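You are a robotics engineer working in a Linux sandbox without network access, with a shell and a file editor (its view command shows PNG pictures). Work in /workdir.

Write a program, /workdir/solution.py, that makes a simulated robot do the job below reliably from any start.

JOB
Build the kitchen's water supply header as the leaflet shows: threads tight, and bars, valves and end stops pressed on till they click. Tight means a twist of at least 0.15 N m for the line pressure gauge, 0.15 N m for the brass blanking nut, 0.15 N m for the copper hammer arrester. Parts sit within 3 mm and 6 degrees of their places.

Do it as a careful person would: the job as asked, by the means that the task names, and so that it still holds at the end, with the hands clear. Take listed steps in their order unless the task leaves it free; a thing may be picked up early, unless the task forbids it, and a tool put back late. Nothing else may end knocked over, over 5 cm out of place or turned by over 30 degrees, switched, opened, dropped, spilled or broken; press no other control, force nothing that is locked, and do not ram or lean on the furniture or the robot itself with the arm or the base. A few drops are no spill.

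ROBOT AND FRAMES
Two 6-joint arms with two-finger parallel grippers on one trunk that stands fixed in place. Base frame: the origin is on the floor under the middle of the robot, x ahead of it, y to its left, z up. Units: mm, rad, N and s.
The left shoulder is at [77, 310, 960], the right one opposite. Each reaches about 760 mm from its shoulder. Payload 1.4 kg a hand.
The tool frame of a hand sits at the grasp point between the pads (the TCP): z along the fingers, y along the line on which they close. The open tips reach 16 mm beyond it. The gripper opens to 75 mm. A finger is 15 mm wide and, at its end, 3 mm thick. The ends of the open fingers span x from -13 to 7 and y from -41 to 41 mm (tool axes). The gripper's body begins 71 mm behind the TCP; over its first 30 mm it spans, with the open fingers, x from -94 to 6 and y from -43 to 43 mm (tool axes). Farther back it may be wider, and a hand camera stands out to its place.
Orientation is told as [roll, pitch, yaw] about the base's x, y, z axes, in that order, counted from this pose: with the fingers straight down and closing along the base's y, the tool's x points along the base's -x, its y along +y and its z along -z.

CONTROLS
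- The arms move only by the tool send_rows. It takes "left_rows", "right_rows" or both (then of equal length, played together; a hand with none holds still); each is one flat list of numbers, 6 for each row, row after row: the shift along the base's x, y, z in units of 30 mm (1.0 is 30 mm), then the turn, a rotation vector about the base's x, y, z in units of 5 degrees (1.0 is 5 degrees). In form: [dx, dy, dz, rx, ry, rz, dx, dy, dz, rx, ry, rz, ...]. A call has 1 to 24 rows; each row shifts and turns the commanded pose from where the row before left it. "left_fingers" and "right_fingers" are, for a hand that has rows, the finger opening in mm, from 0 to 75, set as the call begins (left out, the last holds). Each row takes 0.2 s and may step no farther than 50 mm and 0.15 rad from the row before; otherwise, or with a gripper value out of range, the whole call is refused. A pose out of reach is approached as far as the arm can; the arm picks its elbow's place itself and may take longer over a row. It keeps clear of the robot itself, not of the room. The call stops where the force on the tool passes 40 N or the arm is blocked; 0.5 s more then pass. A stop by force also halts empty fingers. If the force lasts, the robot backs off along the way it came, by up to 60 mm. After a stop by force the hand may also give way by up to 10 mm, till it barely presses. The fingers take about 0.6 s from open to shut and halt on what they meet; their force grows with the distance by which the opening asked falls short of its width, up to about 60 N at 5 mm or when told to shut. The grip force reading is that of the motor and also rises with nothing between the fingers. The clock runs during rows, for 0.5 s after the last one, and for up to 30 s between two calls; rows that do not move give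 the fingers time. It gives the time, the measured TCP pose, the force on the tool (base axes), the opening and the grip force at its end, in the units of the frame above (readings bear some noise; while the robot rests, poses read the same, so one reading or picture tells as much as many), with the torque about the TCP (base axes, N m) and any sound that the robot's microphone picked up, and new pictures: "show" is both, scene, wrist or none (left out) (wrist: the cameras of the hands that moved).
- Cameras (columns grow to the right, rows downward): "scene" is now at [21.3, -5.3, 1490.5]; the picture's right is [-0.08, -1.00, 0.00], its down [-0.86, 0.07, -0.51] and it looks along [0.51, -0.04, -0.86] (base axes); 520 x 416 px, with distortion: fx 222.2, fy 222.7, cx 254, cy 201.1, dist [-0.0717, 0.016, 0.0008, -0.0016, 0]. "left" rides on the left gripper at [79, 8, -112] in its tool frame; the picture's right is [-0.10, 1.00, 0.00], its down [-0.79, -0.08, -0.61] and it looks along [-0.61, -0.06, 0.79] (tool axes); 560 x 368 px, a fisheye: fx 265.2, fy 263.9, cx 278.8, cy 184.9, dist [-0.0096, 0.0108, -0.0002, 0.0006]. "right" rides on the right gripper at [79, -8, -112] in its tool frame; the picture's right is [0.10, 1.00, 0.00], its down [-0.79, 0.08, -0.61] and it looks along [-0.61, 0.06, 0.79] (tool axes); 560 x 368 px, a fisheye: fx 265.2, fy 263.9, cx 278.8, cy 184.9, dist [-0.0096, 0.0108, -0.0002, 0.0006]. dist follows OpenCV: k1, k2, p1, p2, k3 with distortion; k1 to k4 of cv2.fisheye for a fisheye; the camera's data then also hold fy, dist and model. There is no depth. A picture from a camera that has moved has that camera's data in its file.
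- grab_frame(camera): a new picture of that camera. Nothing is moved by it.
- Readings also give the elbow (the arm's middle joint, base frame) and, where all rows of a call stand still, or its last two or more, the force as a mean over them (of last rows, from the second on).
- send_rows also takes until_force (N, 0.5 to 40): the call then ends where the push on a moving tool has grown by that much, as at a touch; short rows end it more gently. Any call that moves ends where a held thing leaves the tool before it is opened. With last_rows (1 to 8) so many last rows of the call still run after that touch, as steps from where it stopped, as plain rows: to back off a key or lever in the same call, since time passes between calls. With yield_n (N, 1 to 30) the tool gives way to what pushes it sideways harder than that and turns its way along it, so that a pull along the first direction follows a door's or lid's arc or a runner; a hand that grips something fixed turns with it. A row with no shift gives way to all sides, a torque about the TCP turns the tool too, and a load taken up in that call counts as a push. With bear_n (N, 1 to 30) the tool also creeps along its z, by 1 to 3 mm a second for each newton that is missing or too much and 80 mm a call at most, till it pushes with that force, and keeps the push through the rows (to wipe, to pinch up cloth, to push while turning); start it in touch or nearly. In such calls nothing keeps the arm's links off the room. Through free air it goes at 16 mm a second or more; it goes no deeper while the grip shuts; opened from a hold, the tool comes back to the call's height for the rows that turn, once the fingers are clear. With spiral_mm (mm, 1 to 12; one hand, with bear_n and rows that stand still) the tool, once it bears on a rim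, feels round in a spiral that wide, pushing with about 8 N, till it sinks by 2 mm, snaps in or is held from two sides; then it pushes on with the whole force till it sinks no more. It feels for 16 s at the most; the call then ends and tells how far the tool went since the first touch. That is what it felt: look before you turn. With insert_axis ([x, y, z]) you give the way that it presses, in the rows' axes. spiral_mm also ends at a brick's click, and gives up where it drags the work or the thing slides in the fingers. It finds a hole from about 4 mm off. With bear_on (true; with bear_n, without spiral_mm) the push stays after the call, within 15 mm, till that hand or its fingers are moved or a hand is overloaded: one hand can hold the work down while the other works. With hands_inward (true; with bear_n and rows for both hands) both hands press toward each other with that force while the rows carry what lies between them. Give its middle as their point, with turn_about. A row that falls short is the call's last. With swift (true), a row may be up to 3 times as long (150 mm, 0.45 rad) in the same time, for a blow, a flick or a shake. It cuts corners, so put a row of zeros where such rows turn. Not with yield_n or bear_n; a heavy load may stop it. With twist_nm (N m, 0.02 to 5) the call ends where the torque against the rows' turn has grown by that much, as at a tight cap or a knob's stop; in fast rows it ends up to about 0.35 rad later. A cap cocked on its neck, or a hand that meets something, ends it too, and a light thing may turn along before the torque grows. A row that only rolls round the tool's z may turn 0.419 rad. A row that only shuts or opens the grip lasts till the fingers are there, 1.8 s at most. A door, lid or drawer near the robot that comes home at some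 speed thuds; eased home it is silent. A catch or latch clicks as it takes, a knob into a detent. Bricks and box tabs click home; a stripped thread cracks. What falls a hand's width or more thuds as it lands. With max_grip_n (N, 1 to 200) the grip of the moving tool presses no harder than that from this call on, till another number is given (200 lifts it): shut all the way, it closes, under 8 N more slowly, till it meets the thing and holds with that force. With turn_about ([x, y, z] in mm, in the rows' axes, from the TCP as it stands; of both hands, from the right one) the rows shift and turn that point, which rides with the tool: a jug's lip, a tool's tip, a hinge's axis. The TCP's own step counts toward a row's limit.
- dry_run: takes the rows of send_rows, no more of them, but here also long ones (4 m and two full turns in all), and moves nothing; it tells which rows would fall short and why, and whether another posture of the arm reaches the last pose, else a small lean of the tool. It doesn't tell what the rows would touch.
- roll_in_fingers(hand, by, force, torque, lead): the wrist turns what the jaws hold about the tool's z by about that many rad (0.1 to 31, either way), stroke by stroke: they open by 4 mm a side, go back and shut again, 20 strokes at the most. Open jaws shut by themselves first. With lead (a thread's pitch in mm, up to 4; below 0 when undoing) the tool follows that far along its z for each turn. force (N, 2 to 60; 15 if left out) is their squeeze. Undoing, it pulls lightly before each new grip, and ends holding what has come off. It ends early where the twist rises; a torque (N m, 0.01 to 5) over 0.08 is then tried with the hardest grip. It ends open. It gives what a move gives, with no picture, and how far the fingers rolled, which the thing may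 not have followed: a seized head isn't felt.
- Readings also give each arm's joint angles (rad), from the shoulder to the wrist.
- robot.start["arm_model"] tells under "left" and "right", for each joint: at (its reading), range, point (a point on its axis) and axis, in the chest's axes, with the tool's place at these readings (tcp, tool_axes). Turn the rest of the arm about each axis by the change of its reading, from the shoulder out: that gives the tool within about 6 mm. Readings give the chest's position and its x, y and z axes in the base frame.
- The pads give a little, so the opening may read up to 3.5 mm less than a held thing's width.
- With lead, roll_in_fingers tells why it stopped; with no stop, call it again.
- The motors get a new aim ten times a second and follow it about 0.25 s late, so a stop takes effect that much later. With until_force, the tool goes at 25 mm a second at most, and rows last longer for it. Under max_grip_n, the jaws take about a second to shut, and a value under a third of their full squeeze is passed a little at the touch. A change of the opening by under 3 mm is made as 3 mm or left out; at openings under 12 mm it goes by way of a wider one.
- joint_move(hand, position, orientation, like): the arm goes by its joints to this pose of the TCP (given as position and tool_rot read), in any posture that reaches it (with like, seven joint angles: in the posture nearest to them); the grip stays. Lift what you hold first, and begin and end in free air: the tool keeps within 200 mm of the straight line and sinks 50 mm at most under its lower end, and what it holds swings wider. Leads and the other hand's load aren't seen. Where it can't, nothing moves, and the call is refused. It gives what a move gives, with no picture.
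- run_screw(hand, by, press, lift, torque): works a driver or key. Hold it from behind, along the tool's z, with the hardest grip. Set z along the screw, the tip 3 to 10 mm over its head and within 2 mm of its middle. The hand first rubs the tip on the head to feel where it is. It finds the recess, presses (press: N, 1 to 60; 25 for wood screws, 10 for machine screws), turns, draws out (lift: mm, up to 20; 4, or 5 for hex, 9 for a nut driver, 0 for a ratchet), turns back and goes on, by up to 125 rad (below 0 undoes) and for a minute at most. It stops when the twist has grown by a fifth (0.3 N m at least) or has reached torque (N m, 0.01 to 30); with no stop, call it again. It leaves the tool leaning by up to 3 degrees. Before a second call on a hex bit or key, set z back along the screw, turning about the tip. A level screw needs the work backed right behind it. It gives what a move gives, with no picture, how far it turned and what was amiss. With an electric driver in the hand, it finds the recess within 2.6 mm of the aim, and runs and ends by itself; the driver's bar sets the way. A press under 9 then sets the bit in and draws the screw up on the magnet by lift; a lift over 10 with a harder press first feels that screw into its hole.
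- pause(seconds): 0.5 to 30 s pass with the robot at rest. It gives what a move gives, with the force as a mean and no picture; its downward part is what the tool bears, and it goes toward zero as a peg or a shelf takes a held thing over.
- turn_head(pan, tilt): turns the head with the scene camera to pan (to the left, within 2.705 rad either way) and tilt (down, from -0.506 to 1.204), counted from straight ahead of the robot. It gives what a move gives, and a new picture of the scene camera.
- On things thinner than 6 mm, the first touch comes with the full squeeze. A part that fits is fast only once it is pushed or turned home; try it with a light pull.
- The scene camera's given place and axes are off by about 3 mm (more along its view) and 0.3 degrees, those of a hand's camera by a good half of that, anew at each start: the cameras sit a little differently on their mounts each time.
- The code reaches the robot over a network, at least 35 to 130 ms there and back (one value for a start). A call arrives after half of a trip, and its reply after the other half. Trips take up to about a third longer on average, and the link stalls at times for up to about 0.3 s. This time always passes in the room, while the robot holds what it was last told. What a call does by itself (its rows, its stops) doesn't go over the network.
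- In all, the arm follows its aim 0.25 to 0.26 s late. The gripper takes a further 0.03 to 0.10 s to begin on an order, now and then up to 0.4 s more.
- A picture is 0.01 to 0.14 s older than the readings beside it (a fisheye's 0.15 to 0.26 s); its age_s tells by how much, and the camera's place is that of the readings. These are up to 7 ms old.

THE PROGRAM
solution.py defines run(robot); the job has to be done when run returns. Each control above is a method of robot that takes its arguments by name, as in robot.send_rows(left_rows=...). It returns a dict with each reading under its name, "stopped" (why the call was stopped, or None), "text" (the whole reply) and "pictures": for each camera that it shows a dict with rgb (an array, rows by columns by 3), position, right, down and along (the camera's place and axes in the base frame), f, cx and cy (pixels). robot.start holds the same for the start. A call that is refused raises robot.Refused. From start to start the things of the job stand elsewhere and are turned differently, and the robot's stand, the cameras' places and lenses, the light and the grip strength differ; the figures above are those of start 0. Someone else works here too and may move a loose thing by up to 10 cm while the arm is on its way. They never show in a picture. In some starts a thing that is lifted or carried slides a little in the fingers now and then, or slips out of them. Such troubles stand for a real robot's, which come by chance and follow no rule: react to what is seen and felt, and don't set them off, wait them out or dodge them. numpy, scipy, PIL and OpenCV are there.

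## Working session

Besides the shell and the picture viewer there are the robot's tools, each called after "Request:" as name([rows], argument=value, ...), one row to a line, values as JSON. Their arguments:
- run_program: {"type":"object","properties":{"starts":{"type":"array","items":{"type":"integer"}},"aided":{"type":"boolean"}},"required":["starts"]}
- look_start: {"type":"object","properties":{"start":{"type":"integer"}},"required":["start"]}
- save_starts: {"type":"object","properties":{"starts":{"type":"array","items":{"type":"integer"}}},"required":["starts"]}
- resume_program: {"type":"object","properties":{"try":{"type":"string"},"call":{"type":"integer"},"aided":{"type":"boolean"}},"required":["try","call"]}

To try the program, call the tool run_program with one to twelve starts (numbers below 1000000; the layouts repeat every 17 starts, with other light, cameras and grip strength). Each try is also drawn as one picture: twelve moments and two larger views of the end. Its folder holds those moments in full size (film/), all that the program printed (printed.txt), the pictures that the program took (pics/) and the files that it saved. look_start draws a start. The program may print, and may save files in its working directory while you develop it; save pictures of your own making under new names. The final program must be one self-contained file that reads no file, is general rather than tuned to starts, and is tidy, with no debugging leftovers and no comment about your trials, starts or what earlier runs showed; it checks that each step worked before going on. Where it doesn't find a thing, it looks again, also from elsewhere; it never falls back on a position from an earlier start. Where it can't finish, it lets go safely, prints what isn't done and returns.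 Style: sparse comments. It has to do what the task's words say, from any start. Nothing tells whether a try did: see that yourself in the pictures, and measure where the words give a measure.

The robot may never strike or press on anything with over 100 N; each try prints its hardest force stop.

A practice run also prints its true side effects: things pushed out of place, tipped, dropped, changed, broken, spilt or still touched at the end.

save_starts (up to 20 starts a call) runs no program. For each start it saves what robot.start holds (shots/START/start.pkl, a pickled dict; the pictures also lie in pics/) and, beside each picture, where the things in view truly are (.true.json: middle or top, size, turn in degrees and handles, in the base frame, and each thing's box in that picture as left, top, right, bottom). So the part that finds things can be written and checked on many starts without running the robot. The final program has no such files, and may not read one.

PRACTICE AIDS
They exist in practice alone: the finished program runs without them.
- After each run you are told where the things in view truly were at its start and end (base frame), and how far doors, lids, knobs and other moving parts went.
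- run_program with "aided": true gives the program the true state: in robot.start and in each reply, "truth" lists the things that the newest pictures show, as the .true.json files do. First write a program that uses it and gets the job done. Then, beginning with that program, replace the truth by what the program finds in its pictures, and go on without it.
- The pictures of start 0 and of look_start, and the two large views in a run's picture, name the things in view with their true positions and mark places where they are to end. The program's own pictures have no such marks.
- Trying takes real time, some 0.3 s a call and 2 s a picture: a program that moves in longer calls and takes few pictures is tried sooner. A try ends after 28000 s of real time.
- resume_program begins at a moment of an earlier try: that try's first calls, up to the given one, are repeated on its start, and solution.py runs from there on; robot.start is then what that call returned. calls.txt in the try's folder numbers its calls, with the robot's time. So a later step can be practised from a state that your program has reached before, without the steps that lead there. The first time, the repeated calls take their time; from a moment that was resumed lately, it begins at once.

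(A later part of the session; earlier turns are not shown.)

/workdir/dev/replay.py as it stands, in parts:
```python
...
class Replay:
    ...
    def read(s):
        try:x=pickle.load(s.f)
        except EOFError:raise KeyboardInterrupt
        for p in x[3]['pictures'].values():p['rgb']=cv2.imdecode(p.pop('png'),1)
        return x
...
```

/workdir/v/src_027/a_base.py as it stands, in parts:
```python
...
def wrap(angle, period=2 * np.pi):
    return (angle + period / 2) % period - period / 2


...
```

```bash
cd /workdir; cat dev/core.py dev/harness.py dev/replay.py dev/mock.py dev/t5.py dev/sh.py
```

```text
import os,glob
os.environ.setdefault('OMP_NUM_THREADS','1');os.environ.setdefault('OPENBLAS_NUM_THREADS','1')
for _f in sorted(glob.glob('/workdir/src/*.py')): exec(compile(open(_f).read(),_f,'exec'))
import pickle,time
np.set_printoptions(precision=2,suppress=True,linewidth=200)
cv2.setNumThreads(1)
def draw(w,shot,things=None,s=2,crop=None):
    im=cv2.resize(np.ascontiguousarray((255*(np.asarray(shot.rgb,np.float32)[...,::-1]/255)**.8).astype(np.uint8)),None,fx=s,fy=s,interpolation=cv2.INTER_CUBIC)
    for o in w.outlines([shot],things or w.things):
        o.find_edges(3);o.pull(np.zeros(6),0)
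        for uv,h in zip(o.uv,o.held):
            cv2.circle(im,tuple(np.round(((uv+.5)*s-.5)*16).astype(int)),16 if s>2 else 12,(0,255,0) if h>.5 else (255,0,255),-1,cv2.LINE_AA,4)
    if shot.arm: im=im[::-1,::-1]
    if crop: im=im[crop[1]*s:crop[3]*s,crop[0]*s:crop[2]*s]
    return np.ascontiguousarray(im)
from core import *
import core,io,sys,traceback
SKIP=('taken','stops so far','stopped in','left_','right_','chest','head','time','left joints','right joints','truth')
def notes(r): return [l for l in r['text'].split('\n') if not l.startswith(SKIP)]
class Tap:
    """Logs calls; counts them for checkpoints."""
    def __init__(s,robot,n=0,verbose=False):
        s._r=robot;s.start=robot.start;s.Refused=robot.Refused;s.n=n;s.f=open('calls.pkl','wb');s.verbose=verbose;s.last=None;s.truth=None;s.t=0
        s._log('start',{},robot.start)
    def _log(s,name,kw,r):
        d={k:v for k,v in r.items() if k!='pictures'}
        d['pictures']={c:{**{k:v for k,v in p.items() if k!='rgb'},'png':cv2.imencode('.png',p['rgb'])[1]} for c,p in (r.get('pictures') or {}).items()}
        pickle.dump((s.n,name,kw,d),s.f);s.f.flush()
    def __getattr__(s,name):
        def f(**kw):
            s.n+=1;r=getattr(s._r,name)(**kw);s._log(name,kw,r);s.last=r;s.t=r.get('time',s.t)
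            if r.get('truth'):s.truth=r['truth']
            if s.verbose and name!='grab_frame' and (notes(r) or r['stopped']):print(f'  #{s.n}',r['stopped'] or '',notes(r))
            return r
        return f
def readlog(path):
    out=[];f=open(path+'/calls.pkl','rb')
    while True:
        try:n,name,kw,d=pickle.load(f)
        except Exception:return out
        for p in d['pictures'].values():p['rgb']=cv2.imdecode(p.pop('png'),1)
        out.append((n,name,kw,d))
def save(job,name):
    robot=job.robot;job.robot=None;k=job.known_grasps;job.known_grasps={}
    Shot.__getstate__=lambda s:{**s.__dict__,'blurs':{}}
    pickle.dump((robot.n,job),open(f'ck_{name}.pkl','wb'));job.robot=robot;job.known_grasps=k
    print(f'== checkpoint {name} at call {robot.n} t={robot.t} cpu',round(time.process_time()),flush=True)
def hands(path,robot=None,cls=None):
    n,job=pickle.load(open(path if path.startswith('/') else '/workdir/runs/'+path,'rb'))
    job.robot=Tap(robot,n,True) if robot else None
    job.__class__=Job;job.known_grasps={}
    for k,v in dict(clicked=set(),unknown_ends={t for t in job.world.things if t.kind=='valve' and not stands(t.T)}).items():job.__dict__.setdefault(k,v)
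    for a in job.arms:a.__dict__.setdefault('shut',False)
    for t in {*job.world.things,*job.__dict__.get('parts',())}:
        t.shape=board_shape() if t.kind=='board' else tray_shape(len(t.shape.parts)>4) if t.kind=='tray' else new_thing(t.kind,t.colour).shape
    return job
def pr(*a): print(*[np.round(x,1) if isinstance(x,(np.ndarray,float,np.floating)) else x for x in a],flush=True)
def d6(A,B): return difference(A,B)*[1,1,1,57.3,57.3,57.3]
def named(rig,n,k=0): return [t for t in rig.world.things if t.name==n][k]
def yt(T): return round(heading(cross(T[:3,1],EZ))/DEG),round(np.arctan2(-T[2,0],-T[2,2])/DEG),*([round(np.arcsin(T[2,1])/DEG)] if abs(T[2,1])>.05 else [])
def leg(L,t): pr('LEG',t.name,L.arm.side,L.final,L.cost,'h',apply(L.grasp,PINCH),'from',yt(L.start@L.grasp),'to',yt(L.end@L.grasp),L.end[:3,3],L.end[:3,2])
SPOTS={}
def terr(s,t):
    tr=getattr(s.robot,'truth',None);tr=tr.get('things') if isinstance(tr,dict) else tr
    c=apply(t.T,t.shape.corners);c=(c.min(0)+c.max(0))/2
    C=[x for x in tr or () if t.kind in x['name'] and t.colour in x['name'] and 'centre' in x]
    if not C:return []
    x=min(C,key=lambda x:norm(c-x['centre']))
    return ['err',c-x['centre'],'tilt',x.get('tilt')] if norm(c-x['centre'])<25 else []
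def _shown(s,shot,things):
    cv2.imwrite(f'ov_{s.robot.n:04d}_{shot.arm.side}.jpg',draw(s.world,shot),[cv2.IMWRITE_JPEG_QUALITY,80])
    for t in things:
        pr(f'  #{s.robot.n} look',t.name,'q',SPOTS.get(t),t.p,rotvec(t.T[:3,:3])/DEG,*(['inhand',apply(inverse(t.frame.value),PINCH),yt(inverse(t.frame.value))] if t.holder else []),*terr(s,t))
def _trace(s,tag,t,*a):
    if tag=='save':return save(s,t if isinstance(t,str) else '%02d'%STEPS.index(t))
    if tag=='leg':return leg(a[0],t)
    if tag=='spot':SPOTS[t]=a[0];return
    if tag=='review':return print(t.name,a[0],end='; ')
    pr(f'  #{s.robot.n} t={s.robot.t}',tag,getattr(t,'name',None) or t.side,*[x*[1,1,1,57.3,57.3,57.3] if np.shape(x)==(6,) and tag!='check' else np.ravel(x) if np.ndim(x)>1 else x for x in a])
Hands.trace=_trace;Hands.shown=_shown
def full(robot,ck=None,then=None,upto=None,most=7,until=2000):
    out=sys.stdout;sys.stdout=open('log.txt','w',buffering=1);t0=time.time()
    job=hands(ck,robot,Job) if ck else Job(Tap(robot,0,True))
    if upto:
        mount=Job.mount
        def limited(s,step):
            if STEPS.index(step)>upto or os.path.exists('/workdir/HALT'):raise KeyboardInterrupt
            mount(s,step)
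        Job.mount=limited
    rec=Job.recover;count=[0]
    def recover(s,e,*a):
        print(f'!! #{s.robot.n} t={s.robot.t}',repr(e));print(f'#{s.robot.n}',str(e)[:90],file=out)
        count[0]+=1
        if os.path.exists('/workdir/HALT') or count[0]>most or s.robot.t>until:raise KeyboardInterrupt
        rec(s,e,*a)
    Job.recover=recover
    try: (then or Job.build)(job)
    except Trouble as e: print('GAVE UP',e,file=out)
    except KeyboardInterrupt: pass
    except Exception: traceback.print_exc(file=sys.stdout);print(traceback.format_exc()[-500:],file=out)
    import resource
    print('DONE',len(job.fitted),'of',len(STEPS),'t',job.robot.t,'cpu',round(time.process_time()),'real',round(time.time()-t0),'MB',resource.getrusage(0).ru_maxrss//1024,file=out)
def freefit(job,a,tag=''):
    w=job.world;shot=job.shoot(a);C0=shot.camera()[0]
    m=w.add(Frame(C0.copy()),spread(8,2));s2=copy.copy(shot);s2.mount,s2.arm=m,None
    near=[t for t in w.things if norm(t.p-a.T[:3,3])<400 and 'bar' not in t.name and not t.holder]
    S=convincing(w.match([s2],near,(6,3,1.5)))
    vals=[u.value for u in w.unknowns];away=w.away.copy()
    w.accept(S);C=m.value
    for u,v in zip(w.unknowns,vals):u.value=v
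    w.sightings=[];w.away=away;w.covariance=None;job.settle()
    pr(tag,job.robot.n,job.robot.t,a.side,a.q/DEG,(a.chain.solve(a.aim)-a.q)/DEG,'q',round(quality(S)*100),d6(C,C0))
from harness import *
class Replay:
    class Refused(Exception):pass
    def __init__(s,run,n=0):
        s.f=open(f'/workdir/runs/{run}/calls.pkl','rb');s.start=s.read()[3];s.n=n;s.t=0;s.truth=None;s.last=None;s.kw=None;s.drift=0
    def read(s):
        try:x=pickle.load(s.f)
        except EOFError:raise KeyboardInterrupt
        for p in x[3]['pictures'].values():p['rgb']=cv2.imdecode(p.pop('png'),1)
        return x
    def __getattr__(s,name):
        def f(**kw):
            s.n+=1
            while (x:=s.read())[0]<s.n:pass
            if x[1]!=name:print('DIVERGED',s.n,name,x[1]);raise KeyboardInterrupt
            s.last=r=x[3];s.kw=x[2];s.t=r.get('time',s.t);s.truth=r.get('truth') or s.truth
            return r
        return f
def replay(run,ck=None):
    Hands.shown=lambda *a:None;Hands.trace=lambda *a:None
    if ck is None:return Job(Replay(run))
    n=pickle.load(open(f'/workdir/runs/{run}/ck_{ck}.pkl','rb'))[0]
    job=hands(f'{run}/ck_{ck}.pkl');job.robot=Replay(run,n);return job
def camfit(job,shot,skip=()):
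    """camera pose against the things around, leaving the world untouched"""
    w=copy.copy(job.world);w.unknowns=w.unknowns[:];w.sightings=w.sightings[:];w.random=np.random.default_rng(1)
    vals=[u.value for u in w.unknowns];C0=shot.camera()[0]
    m=w.add(Frame(C0.copy()),spread(6,1.2));s2=copy.copy(shot);s2.mount,s2.arm=m,None
    near=[t for t in w.things if norm(t.p-C0[:3,3])<350+t.shape.reach and not t.holder and t not in skip]
    S=convincing(w.match([s2],near,(6,3,1.5)));w.accept(S);C=m.value;sd=np.sqrt(np.diag(w.doubt([m])))
    for u,v in zip(job.world.unknowns,vals):u.value=v
    return C0,C,quality(S),sd
"""Smoke test: a robot that follows its aim exactly, pictures that always agree."""
from harness import *
class Mock:
    class Refused(Exception):pass
    def __init__(s,job):s.job=job;s.n=0;s.t=0;s.aim={a:a.aim for a in job.arms};s.gap={a:a.gap for a in job.arms}
    def send_rows(s,**k):
        s.n+=1;r=dict(text='',stopped=None)
        for a in s.job.arms:
            if a.side+'_rows' in k:
                rows=np.reshape(k[a.side+'_rows'],(-1,6));assert 0<len(rows)<=24;s.t+=.2*len(rows)+.6
                for x in rows*np.r_[[30]*3,[5*DEG]*3]:s.aim[a]=nudged(s.aim[a],x)
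                if a.side+'_fingers' in k:s.gap[a]=k[a.side+'_fingers'] or WIDTHS[min(job.parts,key=lambda t:norm(apply(t.T,t.shape.middle)-a.T[:3,3])).kind]
                if a.wrench[2]<-13 and a.load and a.load.kind!='pipe':r['text']='heard: snap'
                T=s.aim[a]
                if a.wrench[2]<0 and a.wrench[2]>=-4.5 and a.load and a.load.kind=='bar':T=s.aim[a]
                r.update({a.side+'_position':T[:3,3],a.side+'_tool_rot':Rotation.from_matrix(T[:3,:3]@FINGERS_DOWN).as_euler('xyz'),a.side+'_finger_gap':s.gap[a],a.side+'_wrist_force':np.zeros(3),a.side+'_ft_torque':[0,0,.6]})
        return r
job=hands(sys.argv[1]);job.robot=Mock(job);job.parts=[t for t in job.world.things if t.kind not in FLATS];job.fitted={}
blank=readlog('/workdir/runs/025_start67')[0][3]['pictures']
def shoot(s,arm):
    s.robot.n+=1;s.robot.t+=1.1;return Shot({**blank[arm.side],'rgb':np.zeros((368,560,3),np.uint8)},arm.mount,arm,{a:a.stance for a in s.arms})
Job.shoot=shoot;sp=Job.spot
Job.spot=lambda s,*a:sp(s,*a) or True
Hands.shown=lambda *a:None
tr=Hands.trace
Hands.trace=lambda s,tag,*a:None if tag in('save','turn') else tr(s,tag,*a)
ip=Job.in_place;Job.in_place=lambda s,*a:ip(s,*a) or True
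tq=Arm.torques;Arm.torques=lambda s,J,T,w:0*tq(s,J,T,0*w);Arm.SAG=Arm.SAG*0
de=Job.descend;cnt=[0]
def descend(s,arm,T):
    cnt[0]+=1;de(s,arm,shifted(T,-EZ*(7 if cnt[0]%3 else -1)))
Job.descend=descend
job.build()
from harness import *
def sim(path,flip=False):
    job=hands(path);w=job.world;print('==',path,job.board.p)
    job.fitted=getattr(job,'fitted',{});job.parts=[t for t in w.things if t.kind not in FLATS]
    for step in STEPS:
        if step in job.fitted:continue
        t0=time.time();t=job.choose(step);goal=job.seat(step);txt=''
        for again in range(1+(flip and t.kind=='valve' and step[2]==0)):
            if again:job.swap_ends(t);txt+=' FLIP'
            for k,toll in enumerate((2,3,4,6,8,12,16,24)):
                L=job.plan(t,goal,toll)
                txt+=f' {L.arm.side[0]}{"" if stands(t.T) else "U" if t.T[2,2]<-.9 else "L"} c{L.cost:.1f} h{apply(L.grasp,PINCH)[2]:.0f}{"E"*int(abs(L.grasp[2,1])>.8)} {yt(L.start@L.grasp)}>{yt(L.end@L.grasp)}'
                t.frame.value=L.end
                if L.final or not np.isfinite(L.cost):break
        if t.kind in THREADED:
            a,g,ang=job.best_stroke(t,goal);txt+=f' stroke {a.side[0]} {ang/DEG:.0f} {yt(g)} h{apply(g,PINCH)[2]:.0f}'
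        job.fitted[step]=t
        if '-v' in sys.argv or t.kind in THREADED or L.cost>3 or k or 'L' in txt:print(t.name,txt,round(time.time()-t0,1))
for a in sys.argv[1:]:
    if a[0]!='-':sim(a,'-f' in sys.argv)
import sys,cv2
from sheet import sheet
# usage: sh.py cols scale x0,y0,x1,y1 files...
cols=int(sys.argv[1]);s=float(sys.argv[2]);c=[int(x) for x in sys.argv[3].split(',')]
ims=[cv2.imread(f)[c[1]:c[3],c[0]:c[2]] for f in sys.argv[4:]]
sheet(ims,'/workdir/v/a.png',cols,s,[f.split('/')[-1][:-4] for f in sys.argv[4:]])
```

```bash
cd /workdir/dev; cat > t15.py <<'E'
from replay import *
# truth history of valves' turn
for run in sys.argv[1:]:
    R=Replay(run);last={}
    print(run)
    try:
        while True:
            n,name,kw,r=R.read()
            tr=r.get('truth');tr=tr.get('things') if isinstance(tr,dict) else tr
            for x in tr or ():
                if 'valve' in x['name'] and abs(x['centre'][2]-823)<3:
                    k=x['name'];v=x.get('turn')
                    if k not in last or abs(wrap(v-last[k][0],360))>1.0:print(' ',last.get(k),'->',n,k,x['centre'],v)
                    last[k]=(v,n)
    except KeyboardInterrupt:pass
E
python3 t15.py 027_start85 027_start97 027_start88 027_start86 027_start94
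```

```text
027_start85
  None -> 415 red push-fit valve [583.0, 32.0, 823.0] NoneTraceback (most recent call last):
  File "/workdir/dev/t15.py", line 13, in <module>
    if k not in last or abs(wrap(v-last[k][0],360))>1.0:print(' ',last.get(k),'->',n,k,x['centre'],v)
                                 ~^~~~~~~~~~~
TypeError: unsupported operand type(s) for -: 'NoneType' and 'NoneType'
```

```bash
cd /workdir/dev; python3 - <<'E'
from replay import *
R=Replay('027_start85')
tr=R.start['truth']
print(type(tr));
for x in (tr if isinstance(tr,list) else tr['things'])[:16]:print(x)
E
ls ../runs/027_start85 | grep -v ov_ | head -40; tail -30 ../runs/027_start85/printed.txt
```

```text
<class 'list'>
{'name': 'red test pipe', 'centre': [367.0, -225.0, 787.0], 'size': [16.0, 16.0, 75.0], 'yaw': -91.0, 'tilt': 0, 'foot_top_z': [750.0, 825.0]}
{'name': 'red test pipe', 'centre': [535.0, -227.0, 787.0], 'size': [16.0, 16.0, 75.0], 'yaw': -91.0, 'tilt': 0, 'foot_top_z': [750.0, 825.0]}
{'name': 'blue test pipe', 'centre': [423.0, -226.0, 787.0], 'size': [16.0, 16.0, 75.0], 'yaw': -91.0, 'tilt': 0, 'foot_top_z': [750.0, 825.0]}
{'name': 'blue test pipe', 'centre': [591.0, -228.0, 787.0], 'size': [16.0, 16.0, 75.0], 'yaw': -91.0, 'tilt': 0, 'foot_top_z': [750.0, 825.0]}
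{'name': 'blue test pipe', 'centre': [479.0, -226.0, 787.0], 'size': [16.0, 16.0, 75.0], 'yaw': -91.0, 'tilt': 0, 'foot_top_z': [750.0, 825.0]}
{'name': 'red header bar', 'centre': [461.0, 421.0, 773.0], 'size': [292.0, 28.0, 46.0], 'yaw': 6.0, 'tilt': 0, 'foot_top_z': [750.0, 796.0]}
{'name': 'red push-fit valve', 'centre': [319.0, -287.0, 755.0], 'size': [26.0, 38.0, 58.0], 'yaw': -164.0, 'tilt': 102, 'foot_top_z': [729.0, 781.0]}
{'name': 'brass end stop', 'centre': [365.0, 268.0, 763.0], 'size': [25.0, 25.0, 26.0], 'yaw': -84.0, 'tilt': 0, 'foot_top_z': [750.0, 776.0]}
{'name': 'red push-fit valve', 'centre': [535.0, -299.0, 779.0], 'size': [26.0, 38.0, 58.0], 'yaw': -1.0, 'tilt': 0, 'foot_top_z': [750.0, 808.0]}
{'name': 'brass end stop', 'centre': [532.0, 285.0, 763.0], 'size': [25.0, 25.0, 26.0], 'yaw': -84.0, 'tilt': 0, 'foot_top_z': [750.0, 776.0]}
{'name': 'blue header bar', 'centre': [477.0, -364.0, 773.0], 'size': [292.0, 28.0, 46.0], 'yaw': -1.0, 'tilt': 0, 'foot_top_z': [750.0, 796.0]}
{'name': 'blue push-fit valve', 'centre': [423.0, -298.0, 779.0], 'size': [26.0, 38.0, 58.0], 'yaw': -1.0, 'tilt': 0, 'foot_top_z': [750.0, 808.0]}
{'name': 'brass end stop', 'centre': [420.0, 274.0, 763.0], 'size': [25.0, 25.0, 26.0], 'yaw': -84.0, 'tilt': 0, 'foot_top_z': [750.0, 776.0]}
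{'name': 'blue push-fit valve', 'centre': [591.0, -300.0, 779.0], 'size': [26.0, 38.0, 58.0], 'yaw': -1.0, 'tilt': 0, 'foot_top_z': [750.0, 808.0]}
{'name': 'brass end stop', 'centre': [588.0, 290.0, 763.0], 'size': [25.0, 25.0, 26.0], 'yaw': -84.0, 'tilt': 0, 'foot_top_z': [750.0, 776.0]}
{'name': 'blue push-fit valve', 'centre': [479.0, -298.0, 779.0], 'size': [26.0, 38.0, 58.0], 'yaw': -1.0, 'tilt': 0, 'foot_top_z': [750.0, 808.0]}
calls.pkl
calls.txt
ck_00.pkl
ck_01.pkl
ck_02.pkl
ck_03.pkl
ck_04.pkl
ck_05.pkl
ck_06.pkl
ck_07.pkl
ck_08.pkl
ck_09.pkl
ck_10.pkl
ck_11.pkl
ck_12.pkl
ck_13.pkl
ck_14.pkl
ck_15.pkl
ck_16.pkl
ck_17.pkl
ck_18.pkl
ck_19.pkl
ck_stock.pkl
film
film.png
log.txt
pics
printed.txt
solution.py
#874 stopped in row 5 (left hand): the held thing left the tool; the commanded pose is now the 
#875 the stop isn't in the fingers
DONE 20 of 20 t 1537.4 cpu 147 real 3095 MB 261
```

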